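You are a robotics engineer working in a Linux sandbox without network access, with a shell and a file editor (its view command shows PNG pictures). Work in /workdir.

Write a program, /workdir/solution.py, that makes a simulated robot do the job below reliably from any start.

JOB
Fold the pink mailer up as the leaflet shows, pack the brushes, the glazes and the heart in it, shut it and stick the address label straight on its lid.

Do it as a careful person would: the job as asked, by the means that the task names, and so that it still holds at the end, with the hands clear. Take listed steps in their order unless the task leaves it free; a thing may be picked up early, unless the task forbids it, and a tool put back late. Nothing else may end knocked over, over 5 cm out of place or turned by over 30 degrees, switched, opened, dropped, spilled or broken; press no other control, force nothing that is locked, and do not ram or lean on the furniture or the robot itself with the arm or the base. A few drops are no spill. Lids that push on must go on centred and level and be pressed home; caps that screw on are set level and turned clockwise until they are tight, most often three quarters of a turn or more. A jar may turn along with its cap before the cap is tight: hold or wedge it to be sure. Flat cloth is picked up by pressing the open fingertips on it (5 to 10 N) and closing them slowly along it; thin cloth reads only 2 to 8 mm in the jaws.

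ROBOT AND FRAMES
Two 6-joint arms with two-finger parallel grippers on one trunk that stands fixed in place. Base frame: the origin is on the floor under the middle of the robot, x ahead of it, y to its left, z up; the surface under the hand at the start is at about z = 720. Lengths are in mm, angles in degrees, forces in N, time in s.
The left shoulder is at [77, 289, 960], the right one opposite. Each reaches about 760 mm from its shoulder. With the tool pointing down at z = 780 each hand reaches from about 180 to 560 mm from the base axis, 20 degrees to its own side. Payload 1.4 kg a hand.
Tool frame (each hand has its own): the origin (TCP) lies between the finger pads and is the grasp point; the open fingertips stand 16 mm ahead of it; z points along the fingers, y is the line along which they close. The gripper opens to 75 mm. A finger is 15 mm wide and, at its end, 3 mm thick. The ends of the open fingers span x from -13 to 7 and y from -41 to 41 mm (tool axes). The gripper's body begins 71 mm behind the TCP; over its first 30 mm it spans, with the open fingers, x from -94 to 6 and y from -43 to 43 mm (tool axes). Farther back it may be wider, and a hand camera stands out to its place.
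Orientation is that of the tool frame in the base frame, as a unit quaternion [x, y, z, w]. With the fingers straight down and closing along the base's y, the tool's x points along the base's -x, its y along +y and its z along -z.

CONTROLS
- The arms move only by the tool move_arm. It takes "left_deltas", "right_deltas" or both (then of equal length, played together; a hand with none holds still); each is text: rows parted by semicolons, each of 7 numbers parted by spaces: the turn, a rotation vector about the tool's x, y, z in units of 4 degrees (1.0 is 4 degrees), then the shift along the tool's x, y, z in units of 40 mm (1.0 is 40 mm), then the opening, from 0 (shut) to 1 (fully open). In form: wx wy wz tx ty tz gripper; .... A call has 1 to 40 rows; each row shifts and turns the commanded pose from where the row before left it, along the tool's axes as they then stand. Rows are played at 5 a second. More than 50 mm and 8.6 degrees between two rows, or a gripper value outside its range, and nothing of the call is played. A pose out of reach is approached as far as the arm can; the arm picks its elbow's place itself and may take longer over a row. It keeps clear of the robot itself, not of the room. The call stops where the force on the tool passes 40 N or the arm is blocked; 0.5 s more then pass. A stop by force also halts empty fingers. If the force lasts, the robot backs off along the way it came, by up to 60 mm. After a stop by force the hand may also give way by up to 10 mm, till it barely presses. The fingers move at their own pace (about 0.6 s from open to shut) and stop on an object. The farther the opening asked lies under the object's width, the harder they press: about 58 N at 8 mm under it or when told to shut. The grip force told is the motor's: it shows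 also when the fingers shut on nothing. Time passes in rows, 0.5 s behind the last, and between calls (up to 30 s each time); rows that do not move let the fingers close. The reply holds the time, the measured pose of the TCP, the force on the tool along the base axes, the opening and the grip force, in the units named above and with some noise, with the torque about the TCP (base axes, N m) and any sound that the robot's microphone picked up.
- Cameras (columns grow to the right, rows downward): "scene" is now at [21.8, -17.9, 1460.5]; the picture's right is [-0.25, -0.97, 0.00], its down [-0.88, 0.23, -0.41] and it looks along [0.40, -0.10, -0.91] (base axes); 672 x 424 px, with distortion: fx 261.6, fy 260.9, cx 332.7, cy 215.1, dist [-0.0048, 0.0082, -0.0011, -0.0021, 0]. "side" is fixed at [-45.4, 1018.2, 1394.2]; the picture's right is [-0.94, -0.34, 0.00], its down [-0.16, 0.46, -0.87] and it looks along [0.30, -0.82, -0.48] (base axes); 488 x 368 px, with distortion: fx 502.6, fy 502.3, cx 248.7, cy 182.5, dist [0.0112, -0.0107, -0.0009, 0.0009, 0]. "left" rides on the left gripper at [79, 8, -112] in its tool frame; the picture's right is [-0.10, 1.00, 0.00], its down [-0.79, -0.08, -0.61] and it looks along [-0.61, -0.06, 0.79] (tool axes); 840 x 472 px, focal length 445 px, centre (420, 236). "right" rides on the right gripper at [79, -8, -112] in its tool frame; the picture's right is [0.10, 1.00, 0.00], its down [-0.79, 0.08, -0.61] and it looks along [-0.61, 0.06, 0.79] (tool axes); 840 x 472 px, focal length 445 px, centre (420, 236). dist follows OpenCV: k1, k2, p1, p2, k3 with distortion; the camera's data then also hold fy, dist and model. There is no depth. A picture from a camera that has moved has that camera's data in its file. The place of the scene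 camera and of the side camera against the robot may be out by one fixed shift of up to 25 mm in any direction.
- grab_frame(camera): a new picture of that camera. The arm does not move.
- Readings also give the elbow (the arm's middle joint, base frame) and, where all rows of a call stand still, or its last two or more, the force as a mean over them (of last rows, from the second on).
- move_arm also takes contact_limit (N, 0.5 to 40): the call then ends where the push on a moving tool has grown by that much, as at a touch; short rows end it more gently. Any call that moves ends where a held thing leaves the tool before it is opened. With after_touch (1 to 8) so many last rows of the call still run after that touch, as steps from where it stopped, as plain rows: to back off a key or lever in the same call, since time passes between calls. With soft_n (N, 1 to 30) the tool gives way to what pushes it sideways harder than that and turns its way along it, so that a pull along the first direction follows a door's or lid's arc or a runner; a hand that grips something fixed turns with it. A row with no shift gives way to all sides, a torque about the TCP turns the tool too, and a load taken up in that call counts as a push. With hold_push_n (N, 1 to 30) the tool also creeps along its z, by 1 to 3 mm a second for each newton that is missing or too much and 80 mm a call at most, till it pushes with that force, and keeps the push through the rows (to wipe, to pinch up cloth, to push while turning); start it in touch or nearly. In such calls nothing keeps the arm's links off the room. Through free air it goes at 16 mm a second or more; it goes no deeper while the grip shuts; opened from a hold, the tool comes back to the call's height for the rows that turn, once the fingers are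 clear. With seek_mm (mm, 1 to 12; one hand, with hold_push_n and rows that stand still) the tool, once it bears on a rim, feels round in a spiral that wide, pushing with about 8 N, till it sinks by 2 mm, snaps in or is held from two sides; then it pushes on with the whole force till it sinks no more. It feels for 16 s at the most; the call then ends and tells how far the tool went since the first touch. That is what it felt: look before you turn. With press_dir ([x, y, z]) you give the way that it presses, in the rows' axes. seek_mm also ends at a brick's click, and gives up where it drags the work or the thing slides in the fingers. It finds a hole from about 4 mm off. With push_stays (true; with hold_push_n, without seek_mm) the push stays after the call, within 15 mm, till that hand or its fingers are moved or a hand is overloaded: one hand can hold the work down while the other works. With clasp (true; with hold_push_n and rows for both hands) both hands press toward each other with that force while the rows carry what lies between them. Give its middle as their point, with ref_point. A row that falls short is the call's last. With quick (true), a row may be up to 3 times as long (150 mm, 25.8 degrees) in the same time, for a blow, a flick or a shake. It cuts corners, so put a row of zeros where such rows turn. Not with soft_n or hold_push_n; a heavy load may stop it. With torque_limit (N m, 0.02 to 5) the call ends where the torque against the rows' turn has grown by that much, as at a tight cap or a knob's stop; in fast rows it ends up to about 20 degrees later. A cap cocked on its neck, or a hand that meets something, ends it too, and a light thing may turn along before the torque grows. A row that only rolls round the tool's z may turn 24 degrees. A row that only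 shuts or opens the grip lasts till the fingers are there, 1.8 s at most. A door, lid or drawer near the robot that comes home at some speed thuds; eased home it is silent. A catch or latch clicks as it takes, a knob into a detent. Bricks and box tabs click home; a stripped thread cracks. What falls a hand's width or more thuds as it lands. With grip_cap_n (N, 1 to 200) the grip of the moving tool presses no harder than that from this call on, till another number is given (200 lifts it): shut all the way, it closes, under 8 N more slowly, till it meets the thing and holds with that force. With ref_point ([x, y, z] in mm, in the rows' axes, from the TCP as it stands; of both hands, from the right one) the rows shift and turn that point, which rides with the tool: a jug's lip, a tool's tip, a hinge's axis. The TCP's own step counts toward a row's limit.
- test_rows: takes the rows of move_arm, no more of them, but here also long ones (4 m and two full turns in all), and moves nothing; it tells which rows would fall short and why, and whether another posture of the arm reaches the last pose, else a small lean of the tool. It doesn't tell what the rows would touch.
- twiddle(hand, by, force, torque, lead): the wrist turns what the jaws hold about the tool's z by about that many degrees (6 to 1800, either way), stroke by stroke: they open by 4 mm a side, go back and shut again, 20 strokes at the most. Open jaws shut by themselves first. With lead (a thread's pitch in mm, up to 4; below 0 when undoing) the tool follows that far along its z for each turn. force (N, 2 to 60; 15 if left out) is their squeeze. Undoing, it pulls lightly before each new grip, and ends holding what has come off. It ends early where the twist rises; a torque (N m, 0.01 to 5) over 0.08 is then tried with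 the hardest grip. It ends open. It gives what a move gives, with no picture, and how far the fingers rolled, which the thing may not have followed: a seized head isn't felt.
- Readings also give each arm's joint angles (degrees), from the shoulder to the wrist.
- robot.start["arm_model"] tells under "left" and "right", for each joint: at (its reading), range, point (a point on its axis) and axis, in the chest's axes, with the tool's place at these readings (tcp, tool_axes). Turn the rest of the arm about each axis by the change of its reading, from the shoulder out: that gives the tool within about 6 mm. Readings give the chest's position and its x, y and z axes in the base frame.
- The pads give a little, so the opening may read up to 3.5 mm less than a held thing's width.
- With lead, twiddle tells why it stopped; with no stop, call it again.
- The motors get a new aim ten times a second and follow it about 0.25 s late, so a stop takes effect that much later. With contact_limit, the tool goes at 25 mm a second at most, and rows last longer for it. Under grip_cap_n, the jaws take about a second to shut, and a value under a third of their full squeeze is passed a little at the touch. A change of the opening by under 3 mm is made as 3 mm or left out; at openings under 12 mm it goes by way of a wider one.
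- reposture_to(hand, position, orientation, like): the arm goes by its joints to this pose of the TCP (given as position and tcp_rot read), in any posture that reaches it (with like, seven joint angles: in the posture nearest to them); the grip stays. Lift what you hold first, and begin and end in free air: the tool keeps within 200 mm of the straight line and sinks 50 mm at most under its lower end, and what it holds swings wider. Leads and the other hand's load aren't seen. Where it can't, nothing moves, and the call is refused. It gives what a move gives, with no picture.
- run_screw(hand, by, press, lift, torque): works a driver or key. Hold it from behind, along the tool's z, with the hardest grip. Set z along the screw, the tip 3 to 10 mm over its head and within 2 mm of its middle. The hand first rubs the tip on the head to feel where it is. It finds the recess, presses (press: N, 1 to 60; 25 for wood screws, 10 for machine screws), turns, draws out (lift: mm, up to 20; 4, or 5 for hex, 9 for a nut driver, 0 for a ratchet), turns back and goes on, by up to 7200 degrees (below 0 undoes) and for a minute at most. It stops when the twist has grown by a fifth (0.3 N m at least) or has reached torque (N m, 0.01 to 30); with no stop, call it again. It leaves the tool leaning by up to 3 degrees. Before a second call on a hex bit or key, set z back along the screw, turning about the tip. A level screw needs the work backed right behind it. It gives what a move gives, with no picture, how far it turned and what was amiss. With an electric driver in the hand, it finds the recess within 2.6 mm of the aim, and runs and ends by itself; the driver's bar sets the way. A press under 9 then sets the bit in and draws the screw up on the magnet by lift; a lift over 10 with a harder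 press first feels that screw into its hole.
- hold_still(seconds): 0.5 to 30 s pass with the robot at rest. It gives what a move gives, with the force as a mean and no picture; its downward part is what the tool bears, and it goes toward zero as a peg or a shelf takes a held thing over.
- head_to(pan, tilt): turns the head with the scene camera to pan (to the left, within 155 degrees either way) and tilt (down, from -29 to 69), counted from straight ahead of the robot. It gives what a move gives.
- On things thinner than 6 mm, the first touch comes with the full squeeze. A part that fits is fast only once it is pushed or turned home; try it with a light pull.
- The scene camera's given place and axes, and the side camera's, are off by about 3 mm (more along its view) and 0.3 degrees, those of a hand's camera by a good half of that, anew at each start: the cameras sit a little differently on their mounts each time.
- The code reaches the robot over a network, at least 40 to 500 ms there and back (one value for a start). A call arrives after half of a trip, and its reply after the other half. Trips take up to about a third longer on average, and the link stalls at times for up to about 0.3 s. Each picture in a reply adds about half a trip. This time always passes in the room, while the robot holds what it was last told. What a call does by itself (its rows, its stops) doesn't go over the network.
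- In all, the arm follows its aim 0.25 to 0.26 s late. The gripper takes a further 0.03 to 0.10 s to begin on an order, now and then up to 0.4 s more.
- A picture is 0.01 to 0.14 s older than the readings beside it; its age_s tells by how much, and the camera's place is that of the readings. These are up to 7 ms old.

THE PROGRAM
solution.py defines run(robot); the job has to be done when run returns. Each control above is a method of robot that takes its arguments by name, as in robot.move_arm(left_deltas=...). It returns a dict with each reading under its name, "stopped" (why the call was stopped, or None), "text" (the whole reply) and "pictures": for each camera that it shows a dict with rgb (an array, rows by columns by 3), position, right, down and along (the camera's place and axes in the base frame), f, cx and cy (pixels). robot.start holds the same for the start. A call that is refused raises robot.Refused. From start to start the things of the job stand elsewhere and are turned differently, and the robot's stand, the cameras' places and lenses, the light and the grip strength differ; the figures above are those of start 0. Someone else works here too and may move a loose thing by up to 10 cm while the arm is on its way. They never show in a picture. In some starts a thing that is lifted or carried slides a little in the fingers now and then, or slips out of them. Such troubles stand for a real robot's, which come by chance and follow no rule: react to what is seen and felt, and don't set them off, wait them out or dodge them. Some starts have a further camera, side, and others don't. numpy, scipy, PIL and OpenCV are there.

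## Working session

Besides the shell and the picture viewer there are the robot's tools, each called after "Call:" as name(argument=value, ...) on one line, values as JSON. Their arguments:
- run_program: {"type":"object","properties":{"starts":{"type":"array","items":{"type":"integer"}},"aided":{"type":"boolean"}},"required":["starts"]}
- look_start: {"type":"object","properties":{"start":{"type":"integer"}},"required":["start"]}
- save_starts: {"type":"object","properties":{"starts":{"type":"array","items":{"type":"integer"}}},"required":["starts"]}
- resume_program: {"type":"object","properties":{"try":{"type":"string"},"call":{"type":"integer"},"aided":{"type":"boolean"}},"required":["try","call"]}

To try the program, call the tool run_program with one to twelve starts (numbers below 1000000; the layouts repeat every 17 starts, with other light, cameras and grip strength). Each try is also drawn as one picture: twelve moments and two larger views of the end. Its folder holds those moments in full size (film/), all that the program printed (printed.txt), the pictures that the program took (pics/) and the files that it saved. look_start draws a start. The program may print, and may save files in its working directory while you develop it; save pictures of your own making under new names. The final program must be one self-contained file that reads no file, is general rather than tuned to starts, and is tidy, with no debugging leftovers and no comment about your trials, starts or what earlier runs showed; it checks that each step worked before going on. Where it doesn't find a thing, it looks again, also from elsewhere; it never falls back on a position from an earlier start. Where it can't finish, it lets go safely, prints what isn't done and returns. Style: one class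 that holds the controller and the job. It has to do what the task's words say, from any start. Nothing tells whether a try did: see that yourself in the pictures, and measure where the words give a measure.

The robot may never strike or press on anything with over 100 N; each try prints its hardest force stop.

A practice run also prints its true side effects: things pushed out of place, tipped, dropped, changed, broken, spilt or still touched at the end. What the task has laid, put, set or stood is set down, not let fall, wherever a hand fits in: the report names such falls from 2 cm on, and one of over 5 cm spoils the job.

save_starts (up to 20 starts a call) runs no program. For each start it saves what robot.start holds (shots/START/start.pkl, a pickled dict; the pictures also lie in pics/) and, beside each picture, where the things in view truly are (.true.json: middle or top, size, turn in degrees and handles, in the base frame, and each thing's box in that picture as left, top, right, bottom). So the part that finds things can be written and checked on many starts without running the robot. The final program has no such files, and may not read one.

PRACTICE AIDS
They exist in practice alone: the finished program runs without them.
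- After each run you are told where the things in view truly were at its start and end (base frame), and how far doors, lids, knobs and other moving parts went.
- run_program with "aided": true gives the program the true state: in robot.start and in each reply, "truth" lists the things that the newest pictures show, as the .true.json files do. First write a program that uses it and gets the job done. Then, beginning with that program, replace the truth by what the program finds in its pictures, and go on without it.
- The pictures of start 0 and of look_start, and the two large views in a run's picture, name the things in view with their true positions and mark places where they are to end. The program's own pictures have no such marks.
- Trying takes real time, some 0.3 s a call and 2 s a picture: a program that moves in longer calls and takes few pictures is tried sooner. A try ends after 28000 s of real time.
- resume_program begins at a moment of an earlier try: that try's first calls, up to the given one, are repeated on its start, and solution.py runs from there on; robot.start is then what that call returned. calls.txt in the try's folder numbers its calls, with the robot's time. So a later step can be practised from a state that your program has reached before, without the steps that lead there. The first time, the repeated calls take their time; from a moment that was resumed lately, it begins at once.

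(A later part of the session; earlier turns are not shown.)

Call:
run_program(starts=[122,123,124,125,126,139,140,141,142,143])

```text
start 122: the program ran to its end; ended at 1445 s after 577 calls; force stops 0; side effects: none; picture: runs/099_start122/film.png
truly, at the start (base frame, mm): pink mailer middle [310.0, -84.0, 721.0], turned -59.0 degrees; brushes middle [257.0, 235.0, 738.0], turned 176.0 degrees; pink mailer inside top [314.0, -82.0, 723.0], turned -59.0 degrees; glazes middle [261.0, 310.0, 739.0], turned -179.0 degrees; heart middle [244.0, 387.0, 738.0], turned 172.0 degrees; address label middle [289.0, -422.0, 795.0], turned -89.0 degrees; pink mailer left back ear middle [323.0, 66.0, 721.0], turned to 0.0 degrees (shut 90.0, open 0.0); pink mailer front wall middle [233.0, -131.0, 721.0], turned to 0.0 degrees (shut 90.0, open 0.0); pink mailer left outer wall middle [243.0, 27.0, 721.0], turned to -0.0 degrees (shut 90.0, open 0.0); pink mailer left inner wall middle [207.0, 86.0, 721.0], turned to 0.0 degrees (shut 90.0, open 0.0); pink mailer left lid wing middle [407.0, 104.0, 721.0], turned to 0.0 degrees (shut 90.0, open 0.0); pink mailer left front ear middle [171.0, -27.0, 721.0], turned to -0.0 degrees (shut 90.0, open 0.0); pink mailer left wall top middle [225.0, 57.0, 721.0], turned to -0.0 degrees (shut 90.0, open 0.0); pink mailer back wall middle [388.0, -37.0, 721.0], turned to -0.0 degrees (shut 90.0, open 0.0); goods board middle [261.0, 310.0, 725.0], turned 178.0 degrees; pink mailer right outer wall middle [378.0, -195.0, 721.0], turned to -0.0 degrees (shut 90.0, open 0.0)
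truly, at the end (base frame, mm): pink mailer middle [392.0, -77.0, 721.0], turned -93.0 degrees; brushes middle [257.0, 235.0, 738.0], turned 176.0 degrees; pink mailer inside top [396.0, -77.0, 723.0], turned -93.0 degrees; glazes middle [261.0, 310.0, 739.0], turned -179.0 degrees; heart middle [244.0, 387.0, 738.0], turned 172.0 degrees; address label middle [289.0, -422.0, 795.0], turned -89.0 degrees; label feeder middle [334.0, -421.0, 757.0], turned -89.0 degrees; goods board middle [261.0, 310.0, 725.0], turned 178.0 degrees; pink mailer right lid wing middle [442.0, -190.0, 843.0], turned to 0.8 degrees (shut 90.0, open 0.0); pink mailer right wall top middle [387.0, -172.0, 784.0], turned to 90.8 degrees (shut 90.0, open 0.0); pink mailer right front ear middle [354.0, -170.0, 752.0], turned to 89.5 degrees (shut 90.0, open 0.0); pink mailer right outer wall middle [387.0, -176.0, 753.0], turned to 89.6 degrees (shut 90.0, open 0.0); pink mailer right inner wall middle [387.0, -168.0, 753.0], turned to 88.5 degrees (shut 90.0, open 0.0); pink mailer right back ear middle [419.0, -174.0, 751.0], turned to 89.5 degrees (shut 90.0, open 0.0); pink mailer tuck flap middle [447.0, -80.0, 927.0], turned to -0.9 degrees (shut 90.0, open 0.0); pink mailer lid middle [448.0, -80.0, 842.0], turned to 0.6 degrees (shut 90.0, open 0.0)
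truly, parts that move: pink mailer left back ear turns from 90 (shut) to 0 (open) degrees: 0 at the start, 0 to 172 on the way, 89.5 at the end; pink mailer front wall turns from 90 (shut) to 0 (open) degrees: 0 at the start, 0 to 138.8 on the way, 89.5 at the end; pink mailer left outer wall turns from 90 (shut) to 0 (open) degrees: -0 at the start, -0 to 90.5 on the way, 89.6 at the end; pink mailer left inner wall turns from 90 (shut) to 0 (open) degrees: 0 at the start, 0 to 107.4 on the way, 87.1 at the end; pink mailer left lid wing turns from 90 (shut) to 0 (open) degrees: 0 at the start, 0 to 31.4 on the way, 14.7 at the end; pink mailer left front ear turns from 90 (shut) to 0 (open) degrees: -0 at the start, -5.9 to 157.8 on the way, 89.5 at the end; pink mailer left wall top turns from 90 (shut) to 0 (open) degrees: -0 at the start, -0.5 to 98.1 on the way, 92.2 at the end; pink mailer back wall turns from 90 (shut) to 0 (open) degrees: -0 at the start, -0.3 to 91.2 on the way, 90.8 at the end
Stopped: bending the wing by 80 degrees did not work. Not done: fold the mailer, pack the goods, shut the lid, stick the label on

start 123: the program ran to its end; ended at 1909 s after 732 calls; force stops 0; side effects: none; picture: runs/099_start123/film.png
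truly, at the start (base frame, mm): pink mailer middle [225.0, 38.0, 721.0], turned -92.0 degrees; brushes middle [341.0, 430.0, 738.0], turned -91.0 degrees; pink mailer inside top [228.0, 38.0, 723.0], turned -92.0 degrees; glazes middle [266.0, 429.0, 739.0], turned -86.0 degrees; heart middle [191.0, 407.0, 738.0], turned -95.0 degrees; address label middle [285.0, -314.0, 795.0], turned -108.0 degrees; pink mailer back wall middle [315.0, 34.0, 721.0], turned to -0.0 degrees (shut 90.0, open 0.0); goods board middle [266.0, 429.0, 725.0], turned -89.0 degrees; pink mailer right back ear middle [308.0, -87.0, 721.0], turned to -0.0 degrees (shut 90.0, open 0.0); pink mailer lid middle [404.0, 30.0, 721.0], turned to 0.0 degrees (shut 90.0, open 0.0); pink mailer right outer wall middle [219.0, -92.0, 721.0], turned to -0.0 degrees (shut 90.0, open 0.0); pink mailer left back ear middle [319.0, 155.0, 721.0], turned to 0.0 degrees (shut 90.0, open 0.0); pink mailer front wall middle [134.0, 42.0, 721.0], turned to 0.0 degrees (shut 90.0, open 0.0); pink mailer left outer wall middle [230.0, 168.0, 721.0], turned to -0.0 degrees (shut 90.0, open 0.0); pink mailer right lid wing middle [400.0, -80.0, 721.0], turned to 0.0 degrees (shut 90.0, open 0.0); pink mailer right wall top middle [217.0, -126.0, 721.0], turned to 0.0 degrees (shut 90.0, open 0.0)
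truly, at the end (base frame, mm): pink mailer middle [404.0, -50.0, 721.0], turned -92.0 degrees; brushes middle [447.0, -46.0, 731.0], turned 88.0 degrees; pink mailer inside top [408.0, -50.0, 723.0], turned -92.0 degrees; glazes middle [420.0, -49.0, 732.0], turned 88.0 degrees; heart middle [382.0, -51.0, 731.0], turned 86.0 degrees; address label middle [408.0, -71.0, 784.0], turned -92.0 degrees; goods board middle [266.0, 429.0, 725.0], turned -89.0 degrees; label feeder middle [328.0, -328.0, 757.0], turned -108.0 degrees; pink mailer right wall top middle [400.0, -145.0, 785.0], turned to 88.0 degrees (shut 90.0, open 0.0); pink mailer right front ear middle [367.0, -143.0, 752.0], turned to 89.8 degrees (shut 90.0, open 0.0); pink mailer right outer wall middle [400.0, -148.0, 753.0], turned to 89.6 degrees (shut 90.0, open 0.0); pink mailer right inner wall middle [400.0, -141.0, 754.0], turned to 91.3 degrees (shut 90.0, open 0.0); pink mailer right lid wing middle [401.0, -135.0, 759.0], turned to 92.9 degrees (shut 90.0, open 0.0); pink mailer right back ear middle [432.0, -146.0, 751.0], turned to 90.0 degrees (shut 90.0, open 0.0)
truly, parts that move: pink mailer back wall turns from 90 (shut) to 0 (open) degrees: -0 at the start, -0.1 to 91.2 on the way, 91.2 at the end; pink mailer right back ear turns from 90 (shut) to 0 (open) degrees: -0 at the start, -0 to 172 on the way, 90 at the end; pink mailer lid turns from 90 (shut) to 0 (open) degrees: 0 at the start, -55.7 to 91.1 on the way, 91.1 at the end; pink mailer right outer wall turns from 90 (shut) to 0 (open) degrees: -0 at the start, -0.1 to 92.2 on the way, 89.6 at the end; pink mailer left back ear turns from 90 (shut) to 0 (open) degrees: 0 at the start, 0 to 172 on the way, 89.5 at the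 end; pink mailer front wall turns from 90 (shut) to 0 (open) degrees: 0 at the start, 0 to 139.1 on the way, 89.2 at the end; pink mailer left outer wall turns from 90 (shut) to 0 (open) degrees: -0 at the start, -0.1 to 90.5 on the way, 89.6 at the end; pink mailer right lid wing turns from 90 (shut) to 0 (open) degrees: 0 at the start, 0 to 156.1 on the way, 92.9 at the end
Trying again: there is no room for the left hand.
The mailer is folded, packed, shut and labelled.

start 124: the program ran to its end; ended at 2051 s after 755 calls; force stops 0; side effects: none; picture: runs/099_start124/film.png
truly, at the start (base frame, mm): pink mailer middle [440.0, -171.0, 721.0], turned -94.0 degrees; brushes middle [573.0, 357.0, 738.0], turned 55.0 degrees; pink mailer inside top [444.0, -172.0, 723.0], turned -94.0 degrees; glazes middle [636.0, 316.0, 739.0], turned 60.0 degrees; heart middle [711.0, 291.0, 738.0], turned 51.0 degrees; address label middle [547.0, -490.0, 795.0], turned -121.0 degrees; pink mailer front wall middle [350.0, -165.0, 721.0], turned to 0.0 degrees (shut 90.0, open 0.0); pink mailer left front ear middle [360.0, -44.0, 721.0], turned to -0.0 degrees (shut 90.0, open 0.0); pink mailer left outer wall middle [449.0, -42.0, 721.0], turned to -0.0 degrees (shut 90.0, open 0.0); pink mailer left wall top middle [452.0, -7.0, 721.0], turned to -0.0 degrees (shut 90.0, open 0.0); pink mailer right front ear middle [342.0, -286.0, 721.0], turned to -0.0 degrees (shut 90.0, open 0.0); pink mailer left inner wall middle [454.0, 27.0, 721.0], turned to 0.0 degrees (shut 90.0, open 0.0); pink mailer left back ear middle [537.0, -57.0, 721.0], turned to 0.0 degrees (shut 90.0, open 0.0); pink mailer back wall middle [530.0, -178.0, 721.0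], turned to -0.0 degrees (shut 90.0, open 0.0); pink mailer right outer wall middle [431.0, -301.0, 721.0], turned to -0.0 degrees (shut 90.0, open 0.0); pink mailer right wall top middle [428.0, -336.0, 721.0], turned to 0.0 degrees (shut 90.0, open 0.0)
truly, at the end (base frame, mm): pink mailer middle [410.0, -93.0, 721.0], turned -91.0 degrees; brushes middle [453.0, -91.0, 731.0], turned -91.0 degrees; pink mailer inside top [414.0, -93.0, 723.0], turned -91.0 degrees; glazes middle [426.0, -87.0, 732.0], turned -91.0 degrees; heart middle [388.0, -90.0, 731.0], turned 87.0 degrees; address label middle [412.0, -116.0, 784.0], turned -92.0 degrees; pink mailer right wall top middle [407.0, -188.0, 784.0], turned to 91.4 degrees (shut 90.0, open 0.0); label feeder middle [586.0, -513.0, 757.0], turned -121.0 degrees; pink mailer right front ear middle [374.0, -187.0, 752.0], turned to 89.9 degrees (shut 90.0, open 0.0); pink mailer right outer wall middle [407.0, -192.0, 753.0], turned to 89.6 degrees (shut 90.0, open 0.0); pink mailer right inner wall middle [408.0, -185.0, 753.0], turned to 88.0 degrees (shut 90.0, open 0.0); pink mailer right lid wing middle [408.0, -179.0, 759.0], turned to 91.8 degrees (shut 90.0, open 0.0); pink mailer right back ear middle [440.0, -189.0, 751.0], turned to 90.1 degrees (shut 90.0, open 0.0); pink mailer lid middle [410.0, -93.0, 782.0], turned to 91.2 degrees (shut 90.0, open 0.0); pink mailer front wall middle [350.0, -92.0, 753.0], turned to 89.3 degrees (shut 90.0, open 0.0); pink mailer tuck flap middle [353.0, -92.0, 752.0], turned to 88.4 degrees (shut 90.0, open 0.0)
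truly, parts that move: pink mailer front wall turns from 90 (shut) to 0 (open) degrees: 0 at the start, 0 to 138.7 on the way, 89.3 at the end; pink mailer left front ear turns from 90 (shut) to 0 (open) degrees: -0 at the start, -5.9 to 158.6 on the way, 89.5 at the end; pink mailer left outer wall turns from 90 (shut) to 0 (open) degrees: -0 at the start, -0.5 to 91.8 on the way, 89.6 at the end; pink mailer left wall top turns from 90 (shut) to 0 (open) degrees: -0 at the start, -4.7 to 90.5 on the way, 89.9 at the end; pink mailer right front ear turns from 90 (shut) to 0 (open) degrees: -0 at the start, -5.9 to 160.6 on the way, 89.9 at the end; pink mailer left inner wall turns from 90 (shut) to 0 (open) degrees: 0 at the start, 0 to 111.9 on the way, 89.5 at the end; pink mailer left back ear turns from 90 (shut) to 0 (open) degrees: 0 at the start, 0 to 172 on the way, 89.5 at the end; pink mailer back wall turns from 90 (shut) to 0 (open) degrees: -0 at the start, -0.2 to 91.2 on the way, 91.1 at the end
The mailer is folded, packed, shut and labelled.

start 125: the program ran to its end; ended at 1798 s after 765 calls; force stops 1, the hardest at 40 N; side effects: none; picture: runs/099_start125/film.png
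truly, at the start (base frame, mm): pink mailer middle [389.0, -146.0, 721.0], turned -160.0 degrees; brushes middle [417.0, 277.0, 738.0], turned -109.0 degrees; pink mailer inside top [391.0, -150.0, 723.0], turned -160.0 degrees; glazes middle [345.0, 299.0, 739.0], turned -104.0 degrees; heart middle [267.0, 301.0, 738.0], turned -113.0 degrees; address label middle [388.0, -496.0, 795.0], turned -112.0 degrees; pink mailer right outer wall middle [267.0, -190.0, 721.0], turned to -0.0 degrees (shut 90.0, open 0.0); pink mailer right wall top middle [234.0, -202.0, 721.0], turned to -0.0 degrees (shut 90.0, open 0.0); pink mailer right front ear middle [245.0, -104.0, 721.0], turned to -0.0 degrees (shut 90.0, open 0.0); pink mailer front wall middle [358.0, -61.0, 721.0], turned to 0.0 degrees (shut 90.0, open 0.0); pink mailer right inner wall middle [202.0, -214.0, 721.0], turned to -0.0 degrees (shut 90.0, open 0.0); pink mailer right back ear middle [306.0, -271.0, 721.0], turned to 0.0 degrees (shut 90.0, open 0.0); pink mailer left front ear middle [473.0, -21.0, 721.0], turned to -0.0 degrees (shut 90.0, open 0.0); pink mailer back wall middle [420.0, -231.0, 721.0], turned to -0.0 degrees (shut 90.0, open 0.0); goods board middle [345.0, 299.0, 725.0], turned -107.0 degrees; pink mailer right lid wing middle [347.0, -353.0, 721.0], turned to 0.0 degrees (shut 90.0, open 0.0)
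truly, at the end (base frame, mm): pink mailer middle [418.0, -25.0, 721.0], turned -91.0 degrees; brushes middle [461.0, -23.0, 731.0], turned 89.0 degrees; pink mailer inside top [422.0, -25.0, 723.0], turned -91.0 degrees; glazes middle [434.0, -25.0, 732.0], turned 89.0 degrees; heart middle [396.0, -26.0, 731.0], turned 89.0 degrees; address label middle [419.0, -49.0, 784.0], turned -91.0 degrees; label feeder middle [430.0, -513.0, 757.0], turned -112.0 degrees; goods board middle [345.0, 299.0, 725.0], turned -107.0 degrees; pink mailer right wall top middle [416.0, -120.0, 785.0], turned to 87.1 degrees (shut 90.0, open 0.0); pink mailer right front ear middle [383.0, -119.0, 752.0], turned to 89.8 degrees (shut 90.0, open 0.0); pink mailer right outer wall middle [416.0, -124.0, 753.0], turned to 89.6 degrees (shut 90.0, open 0.0); pink mailer right inner wall middle [416.0, -117.0, 754.0], turned to 92.2 degrees (shut 90.0, open 0.0); pink mailer right lid wing middle [417.0, -111.0, 759.0], turned to 92.7 degrees (shut 90.0, open 0.0)
truly, parts that move: pink mailer right outer wall turns from 90 (shut) to 0 (open) degrees: -0 at the start, -0.1 to 90.6 on the way, 89.6 at the end; pink mailer right wall top turns from 90 (shut) to 0 (open) degrees: -0 at the start, -0.1 to 87.4 on the way, 87.1 at the end; pink mailer right front ear turns from 90 (shut) to 0 (open) degrees: -0 at the start, -5.9 to 159.9 on the way, 89.8 at the end; pink mailer front wall turns from 90 (shut) to 0 (open) degrees: 0 at the start, 0 to 138.7 on the way, 89.2 at the end; pink mailer right inner wall turns from 90 (shut) to 0 (open) degrees: -0 at the start, -0 to 133 on the way, 92.2 at the end; pink mailer right back ear turns from 90 (shut) to 0 (open) degrees: 0 at the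 start, 0 to 172 on the way, 90 at the end; pink mailer left front ear turns from 90 (shut) to 0 (open) degrees: -0 at the start, -5.9 to 161.8 on the way, 89.5 at the end; pink mailer back wall turns from 90 (shut) to 0 (open) degrees: -0 at the start, -0.2 to 91.2 on the way, 91.2 at the end
Trying again: an arm was stopped: stopped in row 16 (left hand): the force on the tool passed its limit at 40 N (the readings are from after the stop); the commanded pose is now the measured one.
The mailer is folded, packed, shut and labelled.

start 126: the program ran to its end; ended at 1901 s after 703 calls; force stops 1, the hardest at 40 N; side effects: none; picture: runs/099_start126/film.png
truly, at the start (base frame, mm): pink mailer middle [335.0, -12.0, 721.0], turned -84.0 degrees; brushes middle [452.0, 503.0, 738.0], turned 25.0 degrees; pink mailer inside top [339.0, -11.0, 723.0], turned -84.0 degrees; glazes middle [486.0, 436.0, 739.0], turned 30.0 degrees; heart middle [538.0, 377.0, 738.0], turned 21.0 degrees; address label middle [422.0, -347.0, 795.0], turned -89.0 degrees; label feeder middle [467.0, -346.0, 757.0], turned -89.0 degrees; pink mailer right inner wall middle [356.0, -210.0, 721.0], turned to 0.0 degrees (shut 90.0, open 0.0); pink mailer right wall top middle [352.0, -176.0, 721.0], turned to 0.0 degrees (shut 90.0, open 0.0); pink mailer right outer wall middle [349.0, -141.0, 721.0], turned to -0.0 degrees (shut 90.0, open 0.0); pink mailer right back ear middle [436.0, -123.0, 721.0], turned to -0.0 degrees (shut 90.0, open 0.0); pink mailer right front ear middle [259.0, -142.0, 721.0], turned to -0.0 degrees (shut 90.0, open 0.0); goods board middle [486.0, 436.0, 725.0], turned 27.0 degrees; pink mailer right lid wing middle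 [526.0, -103.0, 721.0], turned to 0.0 degrees (shut 90.0, open 0.0); pink mailer left inner wall middle [315.0, 186.0, 721.0], turned to 0.0 degrees (shut 90.0, open 0.0)
truly, at the end (base frame, mm): pink mailer middle [418.0, -25.0, 721.0], turned -92.0 degrees; brushes middle [461.0, -21.0, 731.0], turned -92.0 degrees; glazes middle [434.0, -23.0, 732.0], turned -92.0 degrees; heart middle [396.0, -22.0, 731.0], turned 87.0 degrees; address label middle [420.0, -49.0, 784.0], turned -90.0 degrees; label feeder middle [467.0, -346.0, 757.0], turned -89.0 degrees; goods board middle [486.0, 436.0, 725.0], turned 27.0 degrees; pink mailer right wall top middle [415.0, -121.0, 784.0], turned to 91.1 degrees (shut 90.0, open 0.0); pink mailer right front ear middle [382.0, -119.0, 752.0], turned to 89.6 degrees (shut 90.0, open 0.0); pink mailer right outer wall middle [415.0, -124.0, 753.0], turned to 89.6 degrees (shut 90.0, open 0.0); pink mailer right inner wall middle [415.0, -117.0, 753.0], turned to 88.2 degrees (shut 90.0, open 0.0); pink mailer right lid wing middle [416.0, -112.0, 759.0], turned to 91.8 degrees (shut 90.0, open 0.0); pink mailer right back ear middle [447.0, -122.0, 751.0], turned to 89.7 degrees (shut 90.0, open 0.0)
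truly, parts that move: pink mailer right inner wall turns from 90 (shut) to 0 (open) degrees: 0 at the start, 0 to 105.4 on the way, 88.2 at the end; pink mailer right wall top turns from 90 (shut) to 0 (open) degrees: 0 at the start, -0.1 to 98.2 on the way, 91.1 at the end; pink mailer right outer wall turns from 90 (shut) to 0 (open) degrees: -0 at the start, -0.1 to 90.5 on the way, 89.6 at the end; pink mailer right back ear turns from 90 (shut) to 0 (open) degrees: -0 at the start, -0 to 172 on the way, 89.7 at the end; pink mailer right front ear turns from 90 (shut) to 0 (open) degrees: -0 at the start, -3.4 to 162.1 on the way, 89.6 at the end; pink mailer right lid wing turns from 90 (shut) to 0 (open) degrees: 0 at the start, 0 to 156 on the way, 91.8 at the end; pink mailer left inner wall turns from 90 (shut) to 0 (open) degrees: 0 at the start, 0 to 110.5 on the way, 89.1 at the end; pink mailer left wall top turns from 90 (shut) to 0 (open) degrees: 0 at the start, -4.4 to 90.8 on the way, 90.2 at the end
The mailer is folded, packed, shut and labelled.

start 139: the program ran to its end; ended at 1901 s after 775 calls; force stops 1, the hardest at 40 N; side effects: none; picture: runs/099_start139/film.png
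truly, at the start (base frame, mm): pink mailer middle [310.0, -84.0, 721.0], turned -59.0 degrees; brushes middle [257.0, 235.0, 738.0], turned 176.0 degrees; pink mailer inside top [314.0, -82.0, 723.0], turned -59.0 degrees; glazes middle [261.0, 310.0, 739.0], turned -179.0 degrees; heart middle [244.0, 387.0, 738.0], turned 172.0 degrees; address label middle [289.0, -422.0, 795.0], turned -89.0 degrees; pink mailer back wall middle [388.0, -37.0, 721.0], turned to -0.0 degrees (shut 90.0, open 0.0); pink mailer front wall middle [233.0, -131.0, 721.0], turned to 0.0 degrees (shut 90.0, open 0.0); goods board middle [261.0, 310.0, 725.0], turned 178.0 degrees; pink mailer left outer wall middle [243.0, 27.0, 721.0], turned to -0.0 degrees (shut 90.0, open 0.0); pink mailer left lid wing middle [407.0, 104.0, 721.0], turned to 0.0 degrees (shut 90.0, open 0.0); pink mailer left back ear middle [323.0, 66.0, 721.0], turned to 0.0 degrees (shut 90.0, open 0.0); pink mailer right outer wall middle [378.0, -195.0, 721.0], turned to -0.0 degrees (shut 90.0, open 0.0); pink mailer right back ear middle [449.0, -141.0, 721.0], turned to 0.0 degrees (shut 90.0, open 0.0); pink mailer lid middle [464.0, 9.0, 721.0], turned to 0.0 degrees (shut 90.0, open 0.0); pink mailer left wall top middle [225.0, 57.0, 721.0], turned to -0.0 degrees (shut 90.0, open 0.0)
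truly, at the end (base frame, mm): pink mailer middle [396.0, -46.0, 721.0], turned -92.0 degrees; brushes middle [439.0, -43.0, 731.0], turned -92.0 degrees; pink mailer inside top [400.0, -46.0, 723.0], turned -92.0 degrees; glazes middle [412.0, -45.0, 732.0], turned -92.0 degrees; heart middle [374.0, -48.0, 731.0], turned 88.0 degrees; address label middle [398.0, -67.0, 784.0], turned -90.0 degrees; label feeder middle [334.0, -421.0, 757.0], turned -89.0 degrees; goods board middle [261.0, 310.0, 725.0], turned 178.0 degrees; pink mailer right wall top middle [393.0, -141.0, 784.0], turned to 90.9 degrees (shut 90.0, open 0.0); pink mailer right front ear middle [359.0, -140.0, 752.0], turned to 89.9 degrees (shut 90.0, open 0.0); pink mailer right outer wall middle [393.0, -145.0, 753.0], turned to 89.6 degrees (shut 90.0, open 0.0); pink mailer right inner wall middle [393.0, -137.0, 753.0], turned to 88.5 degrees (shut 90.0, open 0.0); pink mailer right lid wing middle [393.0, -132.0, 759.0], turned to 92.2 degrees (shut 90.0, open 0.0); pink mailer right back ear middle [425.0, -142.0, 751.0], turned to 90.0 degrees (shut 90.0, open 0.0); order tray middle [630.0, 780.0, 915.0], turned -90.0 degrees
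truly, parts that move: pink mailer back wall turns from 90 (shut) to 0 (open) degrees: -0 at the start, -0.1 to 91.2 on the way, 91.2 at the end; pink mailer front wall turns from 90 (shut) to 0 (open) degrees: 0 at the start, 0 to 139.1 on the way, 89.2 at the end; pink mailer left outer wall turns from 90 (shut) to 0 (open) degrees: -0 at the start, -1.5 to 91.7 on the way, 89.6 at the end; pink mailer left lid wing turns from 90 (shut) to 0 (open) degrees: 0 at the start, 0 to 153.3 on the way, 91 at the end; pink mailer left back ear turns from 90 (shut) to 0 (open) degrees: 0 at the start, 0 to 172 on the way, 89.5 at the end; pink mailer right outer wall turns from 90 (shut) to 0 (open) degrees: -0 at the start, -0.1 to 90.5 on the way, 89.6 at the end; pink mailer right back ear turns from 90 (shut) to 0 (open) degrees: 0 at the start, 0 to 172 on the way, 90 at the end; pink mailer lid turns from 90 (shut) to 0 (open) degrees: 0 at the start, -59.1 to 91.1 on the way, 91.1 at the end
The mailer is folded, packed, shut and labelled.

start 140: the program ran to its end; ended at 2121 s after 880 calls; force stops 0; side effects: none; picture: runs/099_start140/film.png
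truly, at the start (base frame, mm): pink mailer middle [225.0, 38.0, 721.0], turned -92.0 degrees; brushes middle [341.0, 430.0, 738.0], turned -91.0 degrees; pink mailer inside top [228.0, 38.0, 723.0], turned -92.0 degrees; glazes middle [266.0, 429.0, 739.0], turned -86.0 degrees; heart middle [191.0, 407.0, 738.0], turned -95.0 degrees; address label middle [285.0, -314.0, 795.0], turned -108.0 degrees; pink mailer back wall middle [315.0, 34.0, 721.0], turned to -0.0 degrees (shut 90.0, open 0.0); goods board middle [266.0, 429.0, 725.0], turned -89.0 degrees; pink mailer right back ear middle [308.0, -87.0, 721.0], turned to -0.0 degrees (shut 90.0, open 0.0); pink mailer lid middle [404.0, 30.0, 721.0], turned to 0.0 degrees (shut 90.0, open 0.0); pink mailer left back ear middle [319.0, 155.0, 721.0], turned to 0.0 degrees (shut 90.0, open 0.0); pink mailer right outer wall middle [219.0, -92.0, 721.0], turned to -0.0 degrees (shut 90.0, open 0.0); pink mailer front wall middle [134.0, 42.0, 721.0], turned to 0.0 degrees (shut 90.0, open 0.0); pink mailer left outer wall middle [230.0, 168.0, 721.0], turned to -0.0 degrees (shut 90.0, open 0.0); pink mailer left inner wall middle [233.0, 237.0, 721.0], turned to 0.0 degrees (shut 90.0, open 0.0); pink mailer right lid wing middle [400.0, -80.0, 721.0], turned to 0.0 degrees (shut 90.0, open 0.0)
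truly, at the end (base frame, mm): pink mailer middle [489.0, -226.0, 721.0], turned -124.0 degrees; brushes middle [512.0, -247.0, 731.0], turned 63.0 degrees; pink mailer inside top [493.0, -228.0, 723.0], turned -124.0 degrees; glazes middle [481.0, -202.0, 732.0], turned 65.0 degrees; heart middle [191.0, 407.0, 738.0], turned -95.0 degrees; address label middle [285.0, -314.0, 795.0], turned -108.0 degrees; goods board middle [266.0, 429.0, 725.0], turned -89.0 degrees; label feeder middle [328.0, -328.0, 757.0], turned -108.0 degrees; pink mailer right lid wing middle [438.0, -297.0, 798.0], turned to 89.9 degrees (shut 90.0, open 0.0); pink mailer right wall top middle [436.0, -305.0, 785.0], turned to 89.8 degrees (shut 90.0, open 0.0); pink mailer right outer wall middle [434.0, -308.0, 753.0], turned to 89.6 degrees (shut 90.0, open 0.0); pink mailer right front ear middle [409.0, -287.0, 751.0], turned to 89.6 degrees (shut 90.0, open 0.0); pink mailer right inner wall middle [438.0, -302.0, 754.0], turned to 89.6 degrees (shut 90.0, open 0.0); pink mailer right back ear middle [463.0, -323.0, 751.0], turned to 89.6 degrees (shut 90.0, open 0.0); pink mailer tuck flap middle [436.0, -191.0, 843.0], turned to 48.4 degrees (shut 90.0, open 0.0); pink mailer lid middle [498.0, -232.0, 817.0], turned to 54.1 degrees (shut 90.0, open 0.0)
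truly, parts that move: pink mailer back wall turns from 90 (shut) to 0 (open) degrees: -0 at the start, -0.2 to 91.2 on the way, 91.2 at the end; pink mailer right back ear turns from 90 (shut) to 0 (open) degrees: -0 at the start, -0 to 172 on the way, 89.6 at the end; pink mailer lid turns from 90 (shut) to 0 (open) degrees: 0 at the start, -4.4 to 86.8 on the way, 54.1 at the end; pink mailer left back ear turns from 90 (shut) to 0 (open) degrees: 0 at the start, 0 to 172 on the way, 89.5 at the end; pink mailer right outer wall turns from 90 (shut) to 0 (open) degrees: -0 at the start, -0.1 to 91.9 on the way, 89.6 at the end; pink mailer front wall turns from 90 (shut) to 0 (open) degrees: 0 at the start, 0 to 139.5 on the way, 91.2 at the end; pink mailer left outer wall turns from 90 (shut) to 0 (open) degrees: -0 at the start, -0 to 90.5 on the way, 89.6 at the end; pink mailer left inner wall turns from 90 (shut) to 0 (open) degrees: 0 at the start, 0 to 130 on the way, 90 at the end
Trying again: the mailer did not follow.
Trying again: the glazes cannot be found.
Trying again: the glazes had moved.
Trying again: the mailer is not where it was.
Trying again: the fingers missed the front.
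Trying again: the fingers missed the front.
Trying again: the fingers missed the front.
Trying again: the fingers missed the front.
Trying again: the fingers missed the front.
Trying again: the fingers missed the front.
Trying again: the fingers missed the front.
Trying again: the fingers missed the front.
Trying again: the fingers missed the front.
Trying again: the fingers missed the front.
Trying again: the fingers missed the front.
Stopped: packing the heart did not work. Not done: pack the goods, shut the lid, stick the label on

start 141: the program ran to its end; ended at 1791 s after 732 calls; force stops 0; side effects: none; picture: runs/099_start141/film.png
truly, at the start (base frame, mm): pink mailer middle [440.0, -172.0, 721.0], turned -94.0 degrees; brushes middle [573.0, 357.0, 738.0], turned 55.0 degrees; pink mailer inside top [444.0, -172.0, 723.0], turned -94.0 degrees; glazes middle [636.0, 316.0, 739.0], turned 60.0 degrees; heart middle [711.0, 291.0, 738.0], turned 51.0 degrees; address label middle [547.0, -490.0, 795.0], turned -121.0 degrees; pink mailer front wall middle [350.0, -165.0, 721.0], turned to 0.0 degrees (shut 90.0, open 0.0); pink mailer left front ear middle [360.0, -44.0, 721.0], turned to -0.0 degrees (shut 90.0, open 0.0); pink mailer left outer wall middle [449.0, -42.0, 721.0], turned to -0.0 degrees (shut 90.0, open 0.0); pink mailer right front ear middle [342.0, -286.0, 721.0], turned to -0.0 degrees (shut 90.0, open 0.0); pink mailer left wall top middle [452.0, -7.0, 721.0], turned to -0.0 degrees (shut 90.0, open 0.0); pink mailer back wall middle [530.0, -178.0, 721.0], turned to -0.0 degrees (shut 90.0, open 0.0); pink mailer right outer wall middle [431.0, -301.0, 721.0], turned to -0.0 degrees (shut 90.0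, open 0.0); pink mailer left inner wall middle [454.0, 27.0, 721.0], turned to 0.0 degrees (shut 90.0, open 0.0); pink mailer left back ear middle [537.0, -57.0, 721.0], turned to 0.0 degrees (shut 90.0, open 0.0); pink mailer right wall top middle [428.0, -336.0, 721.0], turned to 0.0 degrees (shut 90.0, open 0.0)
truly, at the end (base frame, mm): pink mailer middle [414.0, -34.0, 721.0], turned -91.0 degrees; brushes middle [457.0, -30.0, 731.0], turned -91.0 degrees; pink mailer inside top [418.0, -34.0, 723.0], turned -91.0 degrees; glazes middle [430.0, -24.0, 732.0], turned -91.0 degrees; heart middle [393.0, -35.0, 731.0], turned 88.0 degrees; address label middle [416.0, -57.0, 784.0], turned -91.0 degrees; label feeder middle [585.0, -513.0, 757.0], turned -121.0 degrees; pink mailer right wall top middle [413.0, -129.0, 784.0], turned to 93.2 degrees (shut 90.0, open 0.0); pink mailer right front ear middle [380.0, -128.0, 752.0], turned to 89.5 degrees (shut 90.0, open 0.0); pink mailer right outer wall middle [413.0, -132.0, 753.0], turned to 89.6 degrees (shut 90.0, open 0.0); pink mailer right inner wall middle [413.0, -125.0, 753.0], turned to 86.2 degrees (shut 90.0, open 0.0); pink mailer right lid wing middle [413.0, -120.0, 759.0], turned to 93.0 degrees (shut 90.0, open 0.0); pink mailer right back ear middle [445.0, -130.0, 751.0], turned to 89.6 degrees (shut 90.0, open 0.0)
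truly, parts that move: pink mailer front wall turns from 90 (shut) to 0 (open) degrees: 0 at the start, 0 to 138 on the way, 89.2 at the end; pink mailer left front ear turns from 90 (shut) to 0 (open) degrees: -0 at the start, -4.7 to 160.1 on the way, 89.5 at the end; pink mailer left outer wall turns from 90 (shut) to 0 (open) degrees: -0 at the start, -1.7 to 91.6 on the way, 89.6 at the end; pink mailer right front ear turns from 90 (shut) to 0 (open) degrees: -0 at the start, -4.7 to 160.8 on the way, 89.5 at the end; pink mailer left wall top turns from 90 (shut) to 0 (open) degrees: -0 at the start, -4.1 to 91.4 on the way, 90.8 at the end; pink mailer back wall turns from 90 (shut) to 0 (open) degrees: -0 at the start, -0.2 to 91.2 on the way, 91.2 at the end; pink mailer right outer wall turns from 90 (shut) to 0 (open) degrees: -0 at the start, -0.1 to 90.5 on the way, 89.6 at the end; pink mailer left inner wall turns from 90 (shut) to 0 (open) degrees: 0 at the start, 0 to 110 on the way, 88.6 at the end
The mailer is folded, packed, shut and labelled.

start 142: the program ran to its end; ended at 1641 s after 718 calls; force stops 0; side effects: none; picture: runs/099_start142/film.png
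truly, at the start (base frame, mm): pink mailer middle [389.0, -146.0, 721.0], turned -160.0 degrees; brushes middle [417.0, 277.0, 738.0], turned -109.0 degrees; pink mailer inside top [391.0, -150.0, 723.0], turned -160.0 degrees; glazes middle [345.0, 299.0, 739.0], turned -104.0 degrees; heart middle [267.0, 301.0, 738.0], turned -113.0 degrees; address label middle [388.0, -496.0, 795.0], turned -112.0 degrees; goods board middle [345.0, 299.0, 725.0], turned -107.0 degrees; pink mailer right front ear middle [245.0, -104.0, 721.0], turned to -0.0 degrees (shut 90.0, open 0.0); pink mailer right outer wall middle [267.0, -190.0, 721.0], turned to -0.0 degrees (shut 90.0, open 0.0); pink mailer left front ear middle [473.0, -21.0, 721.0], turned to -0.0 degrees (shut 90.0, open 0.0); pink mailer right wall top middle [234.0, -202.0, 721.0], turned to -0.0 degrees (shut 90.0, open 0.0); pink mailer front wall middle [358.0, -61.0, 721.0], turned to 0.0 degrees (shut 90.0, open 0.0); pink mailer right inner wall middle [202.0, -214.0, 721.0], turned to -0.0 degrees (shut 90.0, open 0.0); pink mailer right back ear middle [306.0, -271.0, 721.0], turned to 0.0 degrees (shut 90.0, open 0.0); pink mailer back wall middle [420.0, -231.0, 721.0], turned to -0.0 degrees (shut 90.0, open 0.0); pink mailer left outer wall middle [511.0, -101.0, 721.0], turned to -0.0 degrees (shut 90.0, open 0.0)
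truly, at the end (base frame, mm): pink mailer middle [389.0, -82.0, 721.0], turned -95.0 degrees; brushes middle [432.0, -81.0, 731.0], turned 85.0 degrees; pink mailer inside top [393.0, -83.0, 723.0], turned -95.0 degrees; glazes middle [405.0, -80.0, 732.0], turned 85.0 degrees; heart middle [367.0, -79.0, 731.0], turned 84.0 degrees; address label middle [389.0, -103.0, 784.0], turned -94.0 degrees; label feeder middle [430.0, -513.0, 757.0], turned -112.0 degrees; goods board middle [345.0, 299.0, 725.0], turned -107.0 degrees; pink mailer right wall top middle [381.0, -177.0, 784.0], turned to 90.7 degrees (shut 90.0, open 0.0); pink mailer right front ear middle [348.0, -174.0, 752.0], turned to 89.5 degrees (shut 90.0, open 0.0); pink mailer right outer wall middle [380.0, -180.0, 753.0], turned to 89.6 degrees (shut 90.0, open 0.0); pink mailer right inner wall middle [381.0, -173.0, 753.0], turned to 88.6 degrees (shut 90.0, open 0.0); pink mailer right lid wing middle [382.0, -168.0, 759.0], turned to 92.7 degrees (shut 90.0, open 0.0); pink mailer right back ear middle [413.0, -180.0, 751.0], turned to 89.5 degrees (shut 90.0, open 0.0); pink mailer lid middle [389.0, -82.0, 782.0], turned to 91.2 degrees (shut 90.0, open 0.0)
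truly, parts that move: pink mailer right front ear turns from 90 (shut) to 0 (open) degrees: -0 at the start, -4.1 to 161.3 on the way, 89.5 at the end; pink mailer right outer wall turns from 90 (shut) to 0 (open) degrees: -0 at the start, -0 to 90.5 on the way, 89.6 at the end; pink mailer left front ear turns from 90 (shut) to 0 (open) degrees: -0 at the start, -4.1 to 161.7 on the way, 89.5 at the end; pink mailer right wall top turns from 90 (shut) to 0 (open) degrees: -0 at the start, -0.2 to 98.1 on the way, 90.7 at the end; pink mailer front wall turns from 90 (shut) to 0 (open) degrees: 0 at the start, 0 to 137.6 on the way, 89.3 at the end; pink mailer right inner wall turns from 90 (shut) to 0 (open) degrees: -0 at the start, -0 to 107.8 on the way, 88.6 at the end; pink mailer right back ear turns from 90 (shut) to 0 (open) degrees: 0 at the start, 0 to 172 on the way, 89.5 at the end; pink mailer back wall turns from 90 (shut) to 0 (open) degrees: -0 at the start, -0 to 91.2 on the way, 91.1 at the end
The mailer is folded, packed, shut and labelled.

start 143: the program ran to its end; ended at 1832 s after 735 calls; force stops 0; side effects: none; picture: runs/099_start143/film.png
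truly, at the start (base frame, mm): pink mailer middle [335.0, -12.0, 721.0], turned -84.0 degrees; brushes middle [452.0, 503.0, 738.0], turned 25.0 degrees; pink mailer inside top [339.0, -11.0, 723.0], turned -84.0 degrees; glazes middle [486.0, 436.0, 739.0], turned 30.0 degrees; heart middle [538.0, 377.0, 738.0], turned 21.0 degrees; address label middle [422.0, -347.0, 795.0], turned -89.0 degrees; pink mailer front wall middle [245.0, -21.0, 721.0], turned to 0.0 degrees (shut 90.0, open 0.0); pink mailer right front ear middle [259.0, -142.0, 721.0], turned to -0.0 degrees (shut 90.0, open 0.0); pink mailer right outer wall middle [349.0, -141.0, 721.0], turned to -0.0 degrees (shut 90.0, open 0.0); pink mailer left front ear middle [234.0, 99.0, 721.0], turned to -0.0 degrees (shut 90.0, open 0.0); pink mailer back wall middle [425.0, -3.0, 721.0], turned to -0.0 degrees (shut 90.0, open 0.0); pink mailer right wall top middle [352.0, -176.0, 721.0], turned to 0.0 degrees (shut 90.0, open 0.0); pink mailer left outer wall middle [322.0, 117.0, 721.0], turned to -0.0 degrees (shut 90.0, open 0.0); pink mailer right back ear middle [436.0, -123.0, 721.0], turned to -0.0 degrees (shut 90.0, open 0.0); pink mailer right inner wall middle [356.0, -210.0, 721.0], turned to 0.0 degrees (shut 90.0, open 0.0); pink mailer left wall top middle [318.0, 152.0, 721.0], turned to 0.0 degrees (shut 90.0, open 0.0)
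truly, at the end (base frame, mm): pink mailer middle [407.0, -29.0, 721.0], turned -95.0 degrees; brushes middle [450.0, -31.0, 731.0], turned -95.0 degrees; pink mailer inside top [411.0, -30.0, 723.0], turned -95.0 degrees; glazes middle [423.0, -29.0, 732.0], turned -95.0 degrees; heart middle [386.0, -25.0, 731.0], turned 84.0 degrees; address label middle [406.0, -54.0, 784.0], turned -94.0 degrees; label feeder middle [467.0, -346.0, 757.0], turned -89.0 degrees; goods board middle [486.0, 436.0, 725.0], turned 27.0 degrees; pink mailer right wall top middle [398.0, -124.0, 784.0], turned to 92.2 degrees (shut 90.0, open 0.0); pink mailer right front ear middle [365.0, -121.0, 752.0], turned to 89.8 degrees (shut 90.0, open 0.0); pink mailer right outer wall middle [398.0, -128.0, 753.0], turned to 89.6 degrees (shut 90.0, open 0.0); pink mailer right inner wall middle [399.0, -120.0, 753.0], turned to 87.2 degrees (shut 90.0, open 0.0); pink mailer right lid wing middle [400.0, -115.0, 759.0], turned to 91.9 degrees (shut 90.0, open 0.0); pink mailer right back ear middle [430.0, -127.0, 751.0], turned to 89.8 degrees (shut 90.0, open 0.0)
truly, parts that move: pink mailer front wall turns from 90 (shut) to 0 (open) degrees: 0 at the start, 0 to 137.6 on the way, 89.2 at the end; pink mailer right front ear turns from 90 (shut) to 0 (open) degrees: -0 at the start, -4.1 to 161.7 on the way, 89.8 at the end; pink mailer right outer wall turns from 90 (shut) to 0 (open) degrees: -0 at the start, -0.1 to 90.5 on the way, 89.6 at the end; pink mailer left front ear turns from 90 (shut) to 0 (open) degrees: -0 at the start, -4.1 to 162.7 on the way, 89.5 at the end; pink mailer back wall turns from 90 (shut) to 0 (open) degrees: -0 at the start, -0.1 to 91.2 on the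 way, 91.2 at the end; pink mailer right wall top turns from 90 (shut) to 0 (open) degrees: 0 at the start, -0.1 to 98.3 on the way, 92.2 at the end; pink mailer left outer wall turns from 90 (shut) to 0 (open) degrees: -0 at the start, -0 to 91.4 on the way, 89.6 at the end; pink mailer right back ear turns from 90 (shut) to 0 (open) degrees: -0 at the start, -0 to 172 on the way, 89.8 at the end
The mailer is folded, packed, shut and labelled.
```

```bash
cd /workdir
ls runs/099_start122/pics/*.png | tail -22 | xargs -n1 basename | tr '\n' ' '; tail -5 runs/099_start122/calls.txt
```

```text
352_left.png 361_scene.png 363_right.png 373_scene.png 403_scene.png 406_left.png 420_scene.png 422_left.png 435_scene.png 465_scene.png 467_left.png 491_scene.png 493_left.png 517_scene.png 519_left.png 541_scene.png 543_left.png 565_scene.png 567_left.png 590_scene.png 592_left.png 615_scene.png 573 1440.5 s grab_frame
574 1442.0 s move_arm
575 1442.7 s move_arm
576 1443.7 s move_arm
577 1444.5 s move_arm
```

View /workdir/runs/099_start122/film.png

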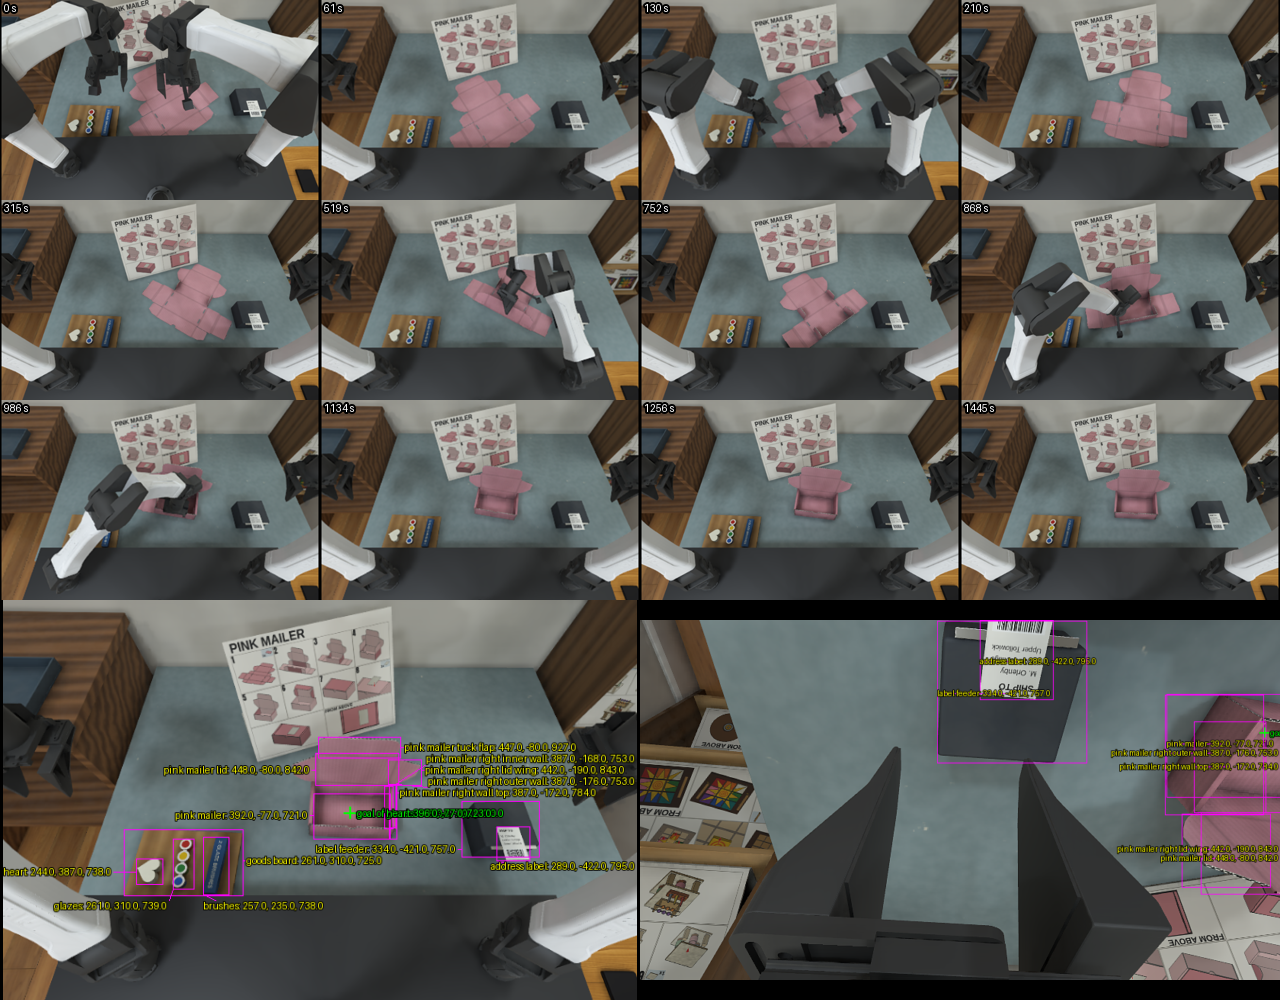

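View /workdir/runs/099_start140/film.png

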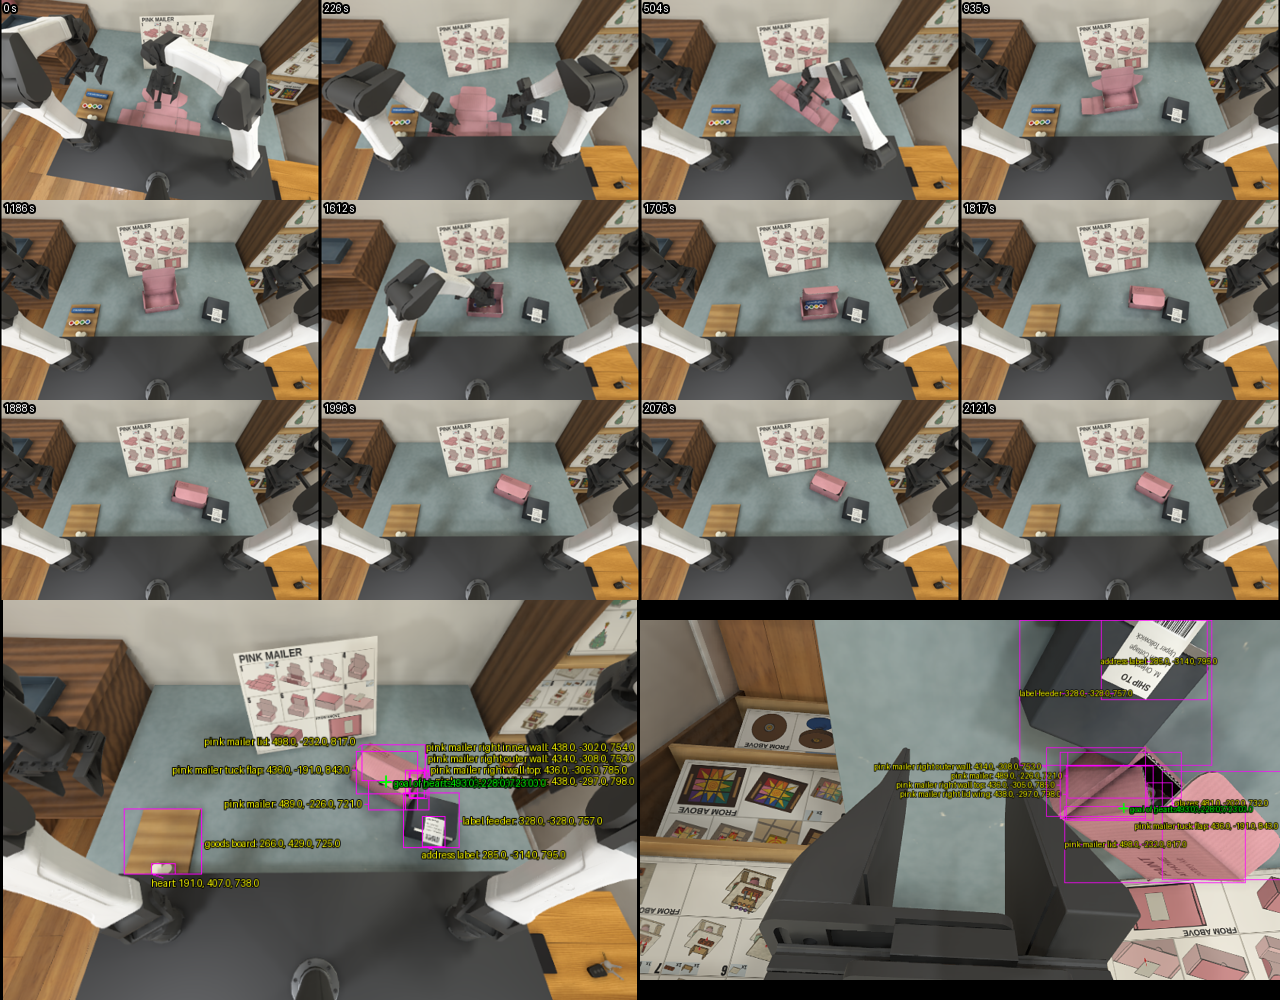

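```bash
cd /workdir; ls runs/099_start140/pics/*.png | xargs -n1 basename | sed 's/.png//' | awk -F_ '$1>440 && $1<720' | tr '\n' ' '; python3 - <<'E'
from PIL import Image, ImageDraw
W=Image.new('RGB',(1320,500))
for i,n in enumerate(['465_scene','467_left','491_scene','493_left','517_scene','592_left']):
    im=Image.open(f'runs/099_start122/pics/{n}.png').convert('RGB')
    if 'scene' in n: w,h=im.size; im=im.crop((int(w*.38),int(h*.25),int(w*.74),int(h*.63)))
    im=im.resize((440,250),Image.LANCZOS); ImageDraw.Draw(im).text((4,4),n,fill=(255,255,0)); W.paste(im,((i%3)*440,(i//3)*250))
W.save('/tmp/m.png')
E
```

```text
461_scene 463_left 486_scene 488_right 513_scene 515_left 541_scene 543_left 553_left 565_left 567_left 578_left 580_left 590_left 592_left 601_left 612_left 615_left 625_left 627_scene 629_left 631_left 633_left 635_left 637_left 650_scene 655_scene 656_scene 658_right 660_right 662_right 664_right 666_right 668_right 670_right 676_scene 677_scene 679_left 681_left 684_left 686_left 688_left 690_left 692_left 695_left 704_left 710_scene 711_scene 713_right 715_right 719_left 
```

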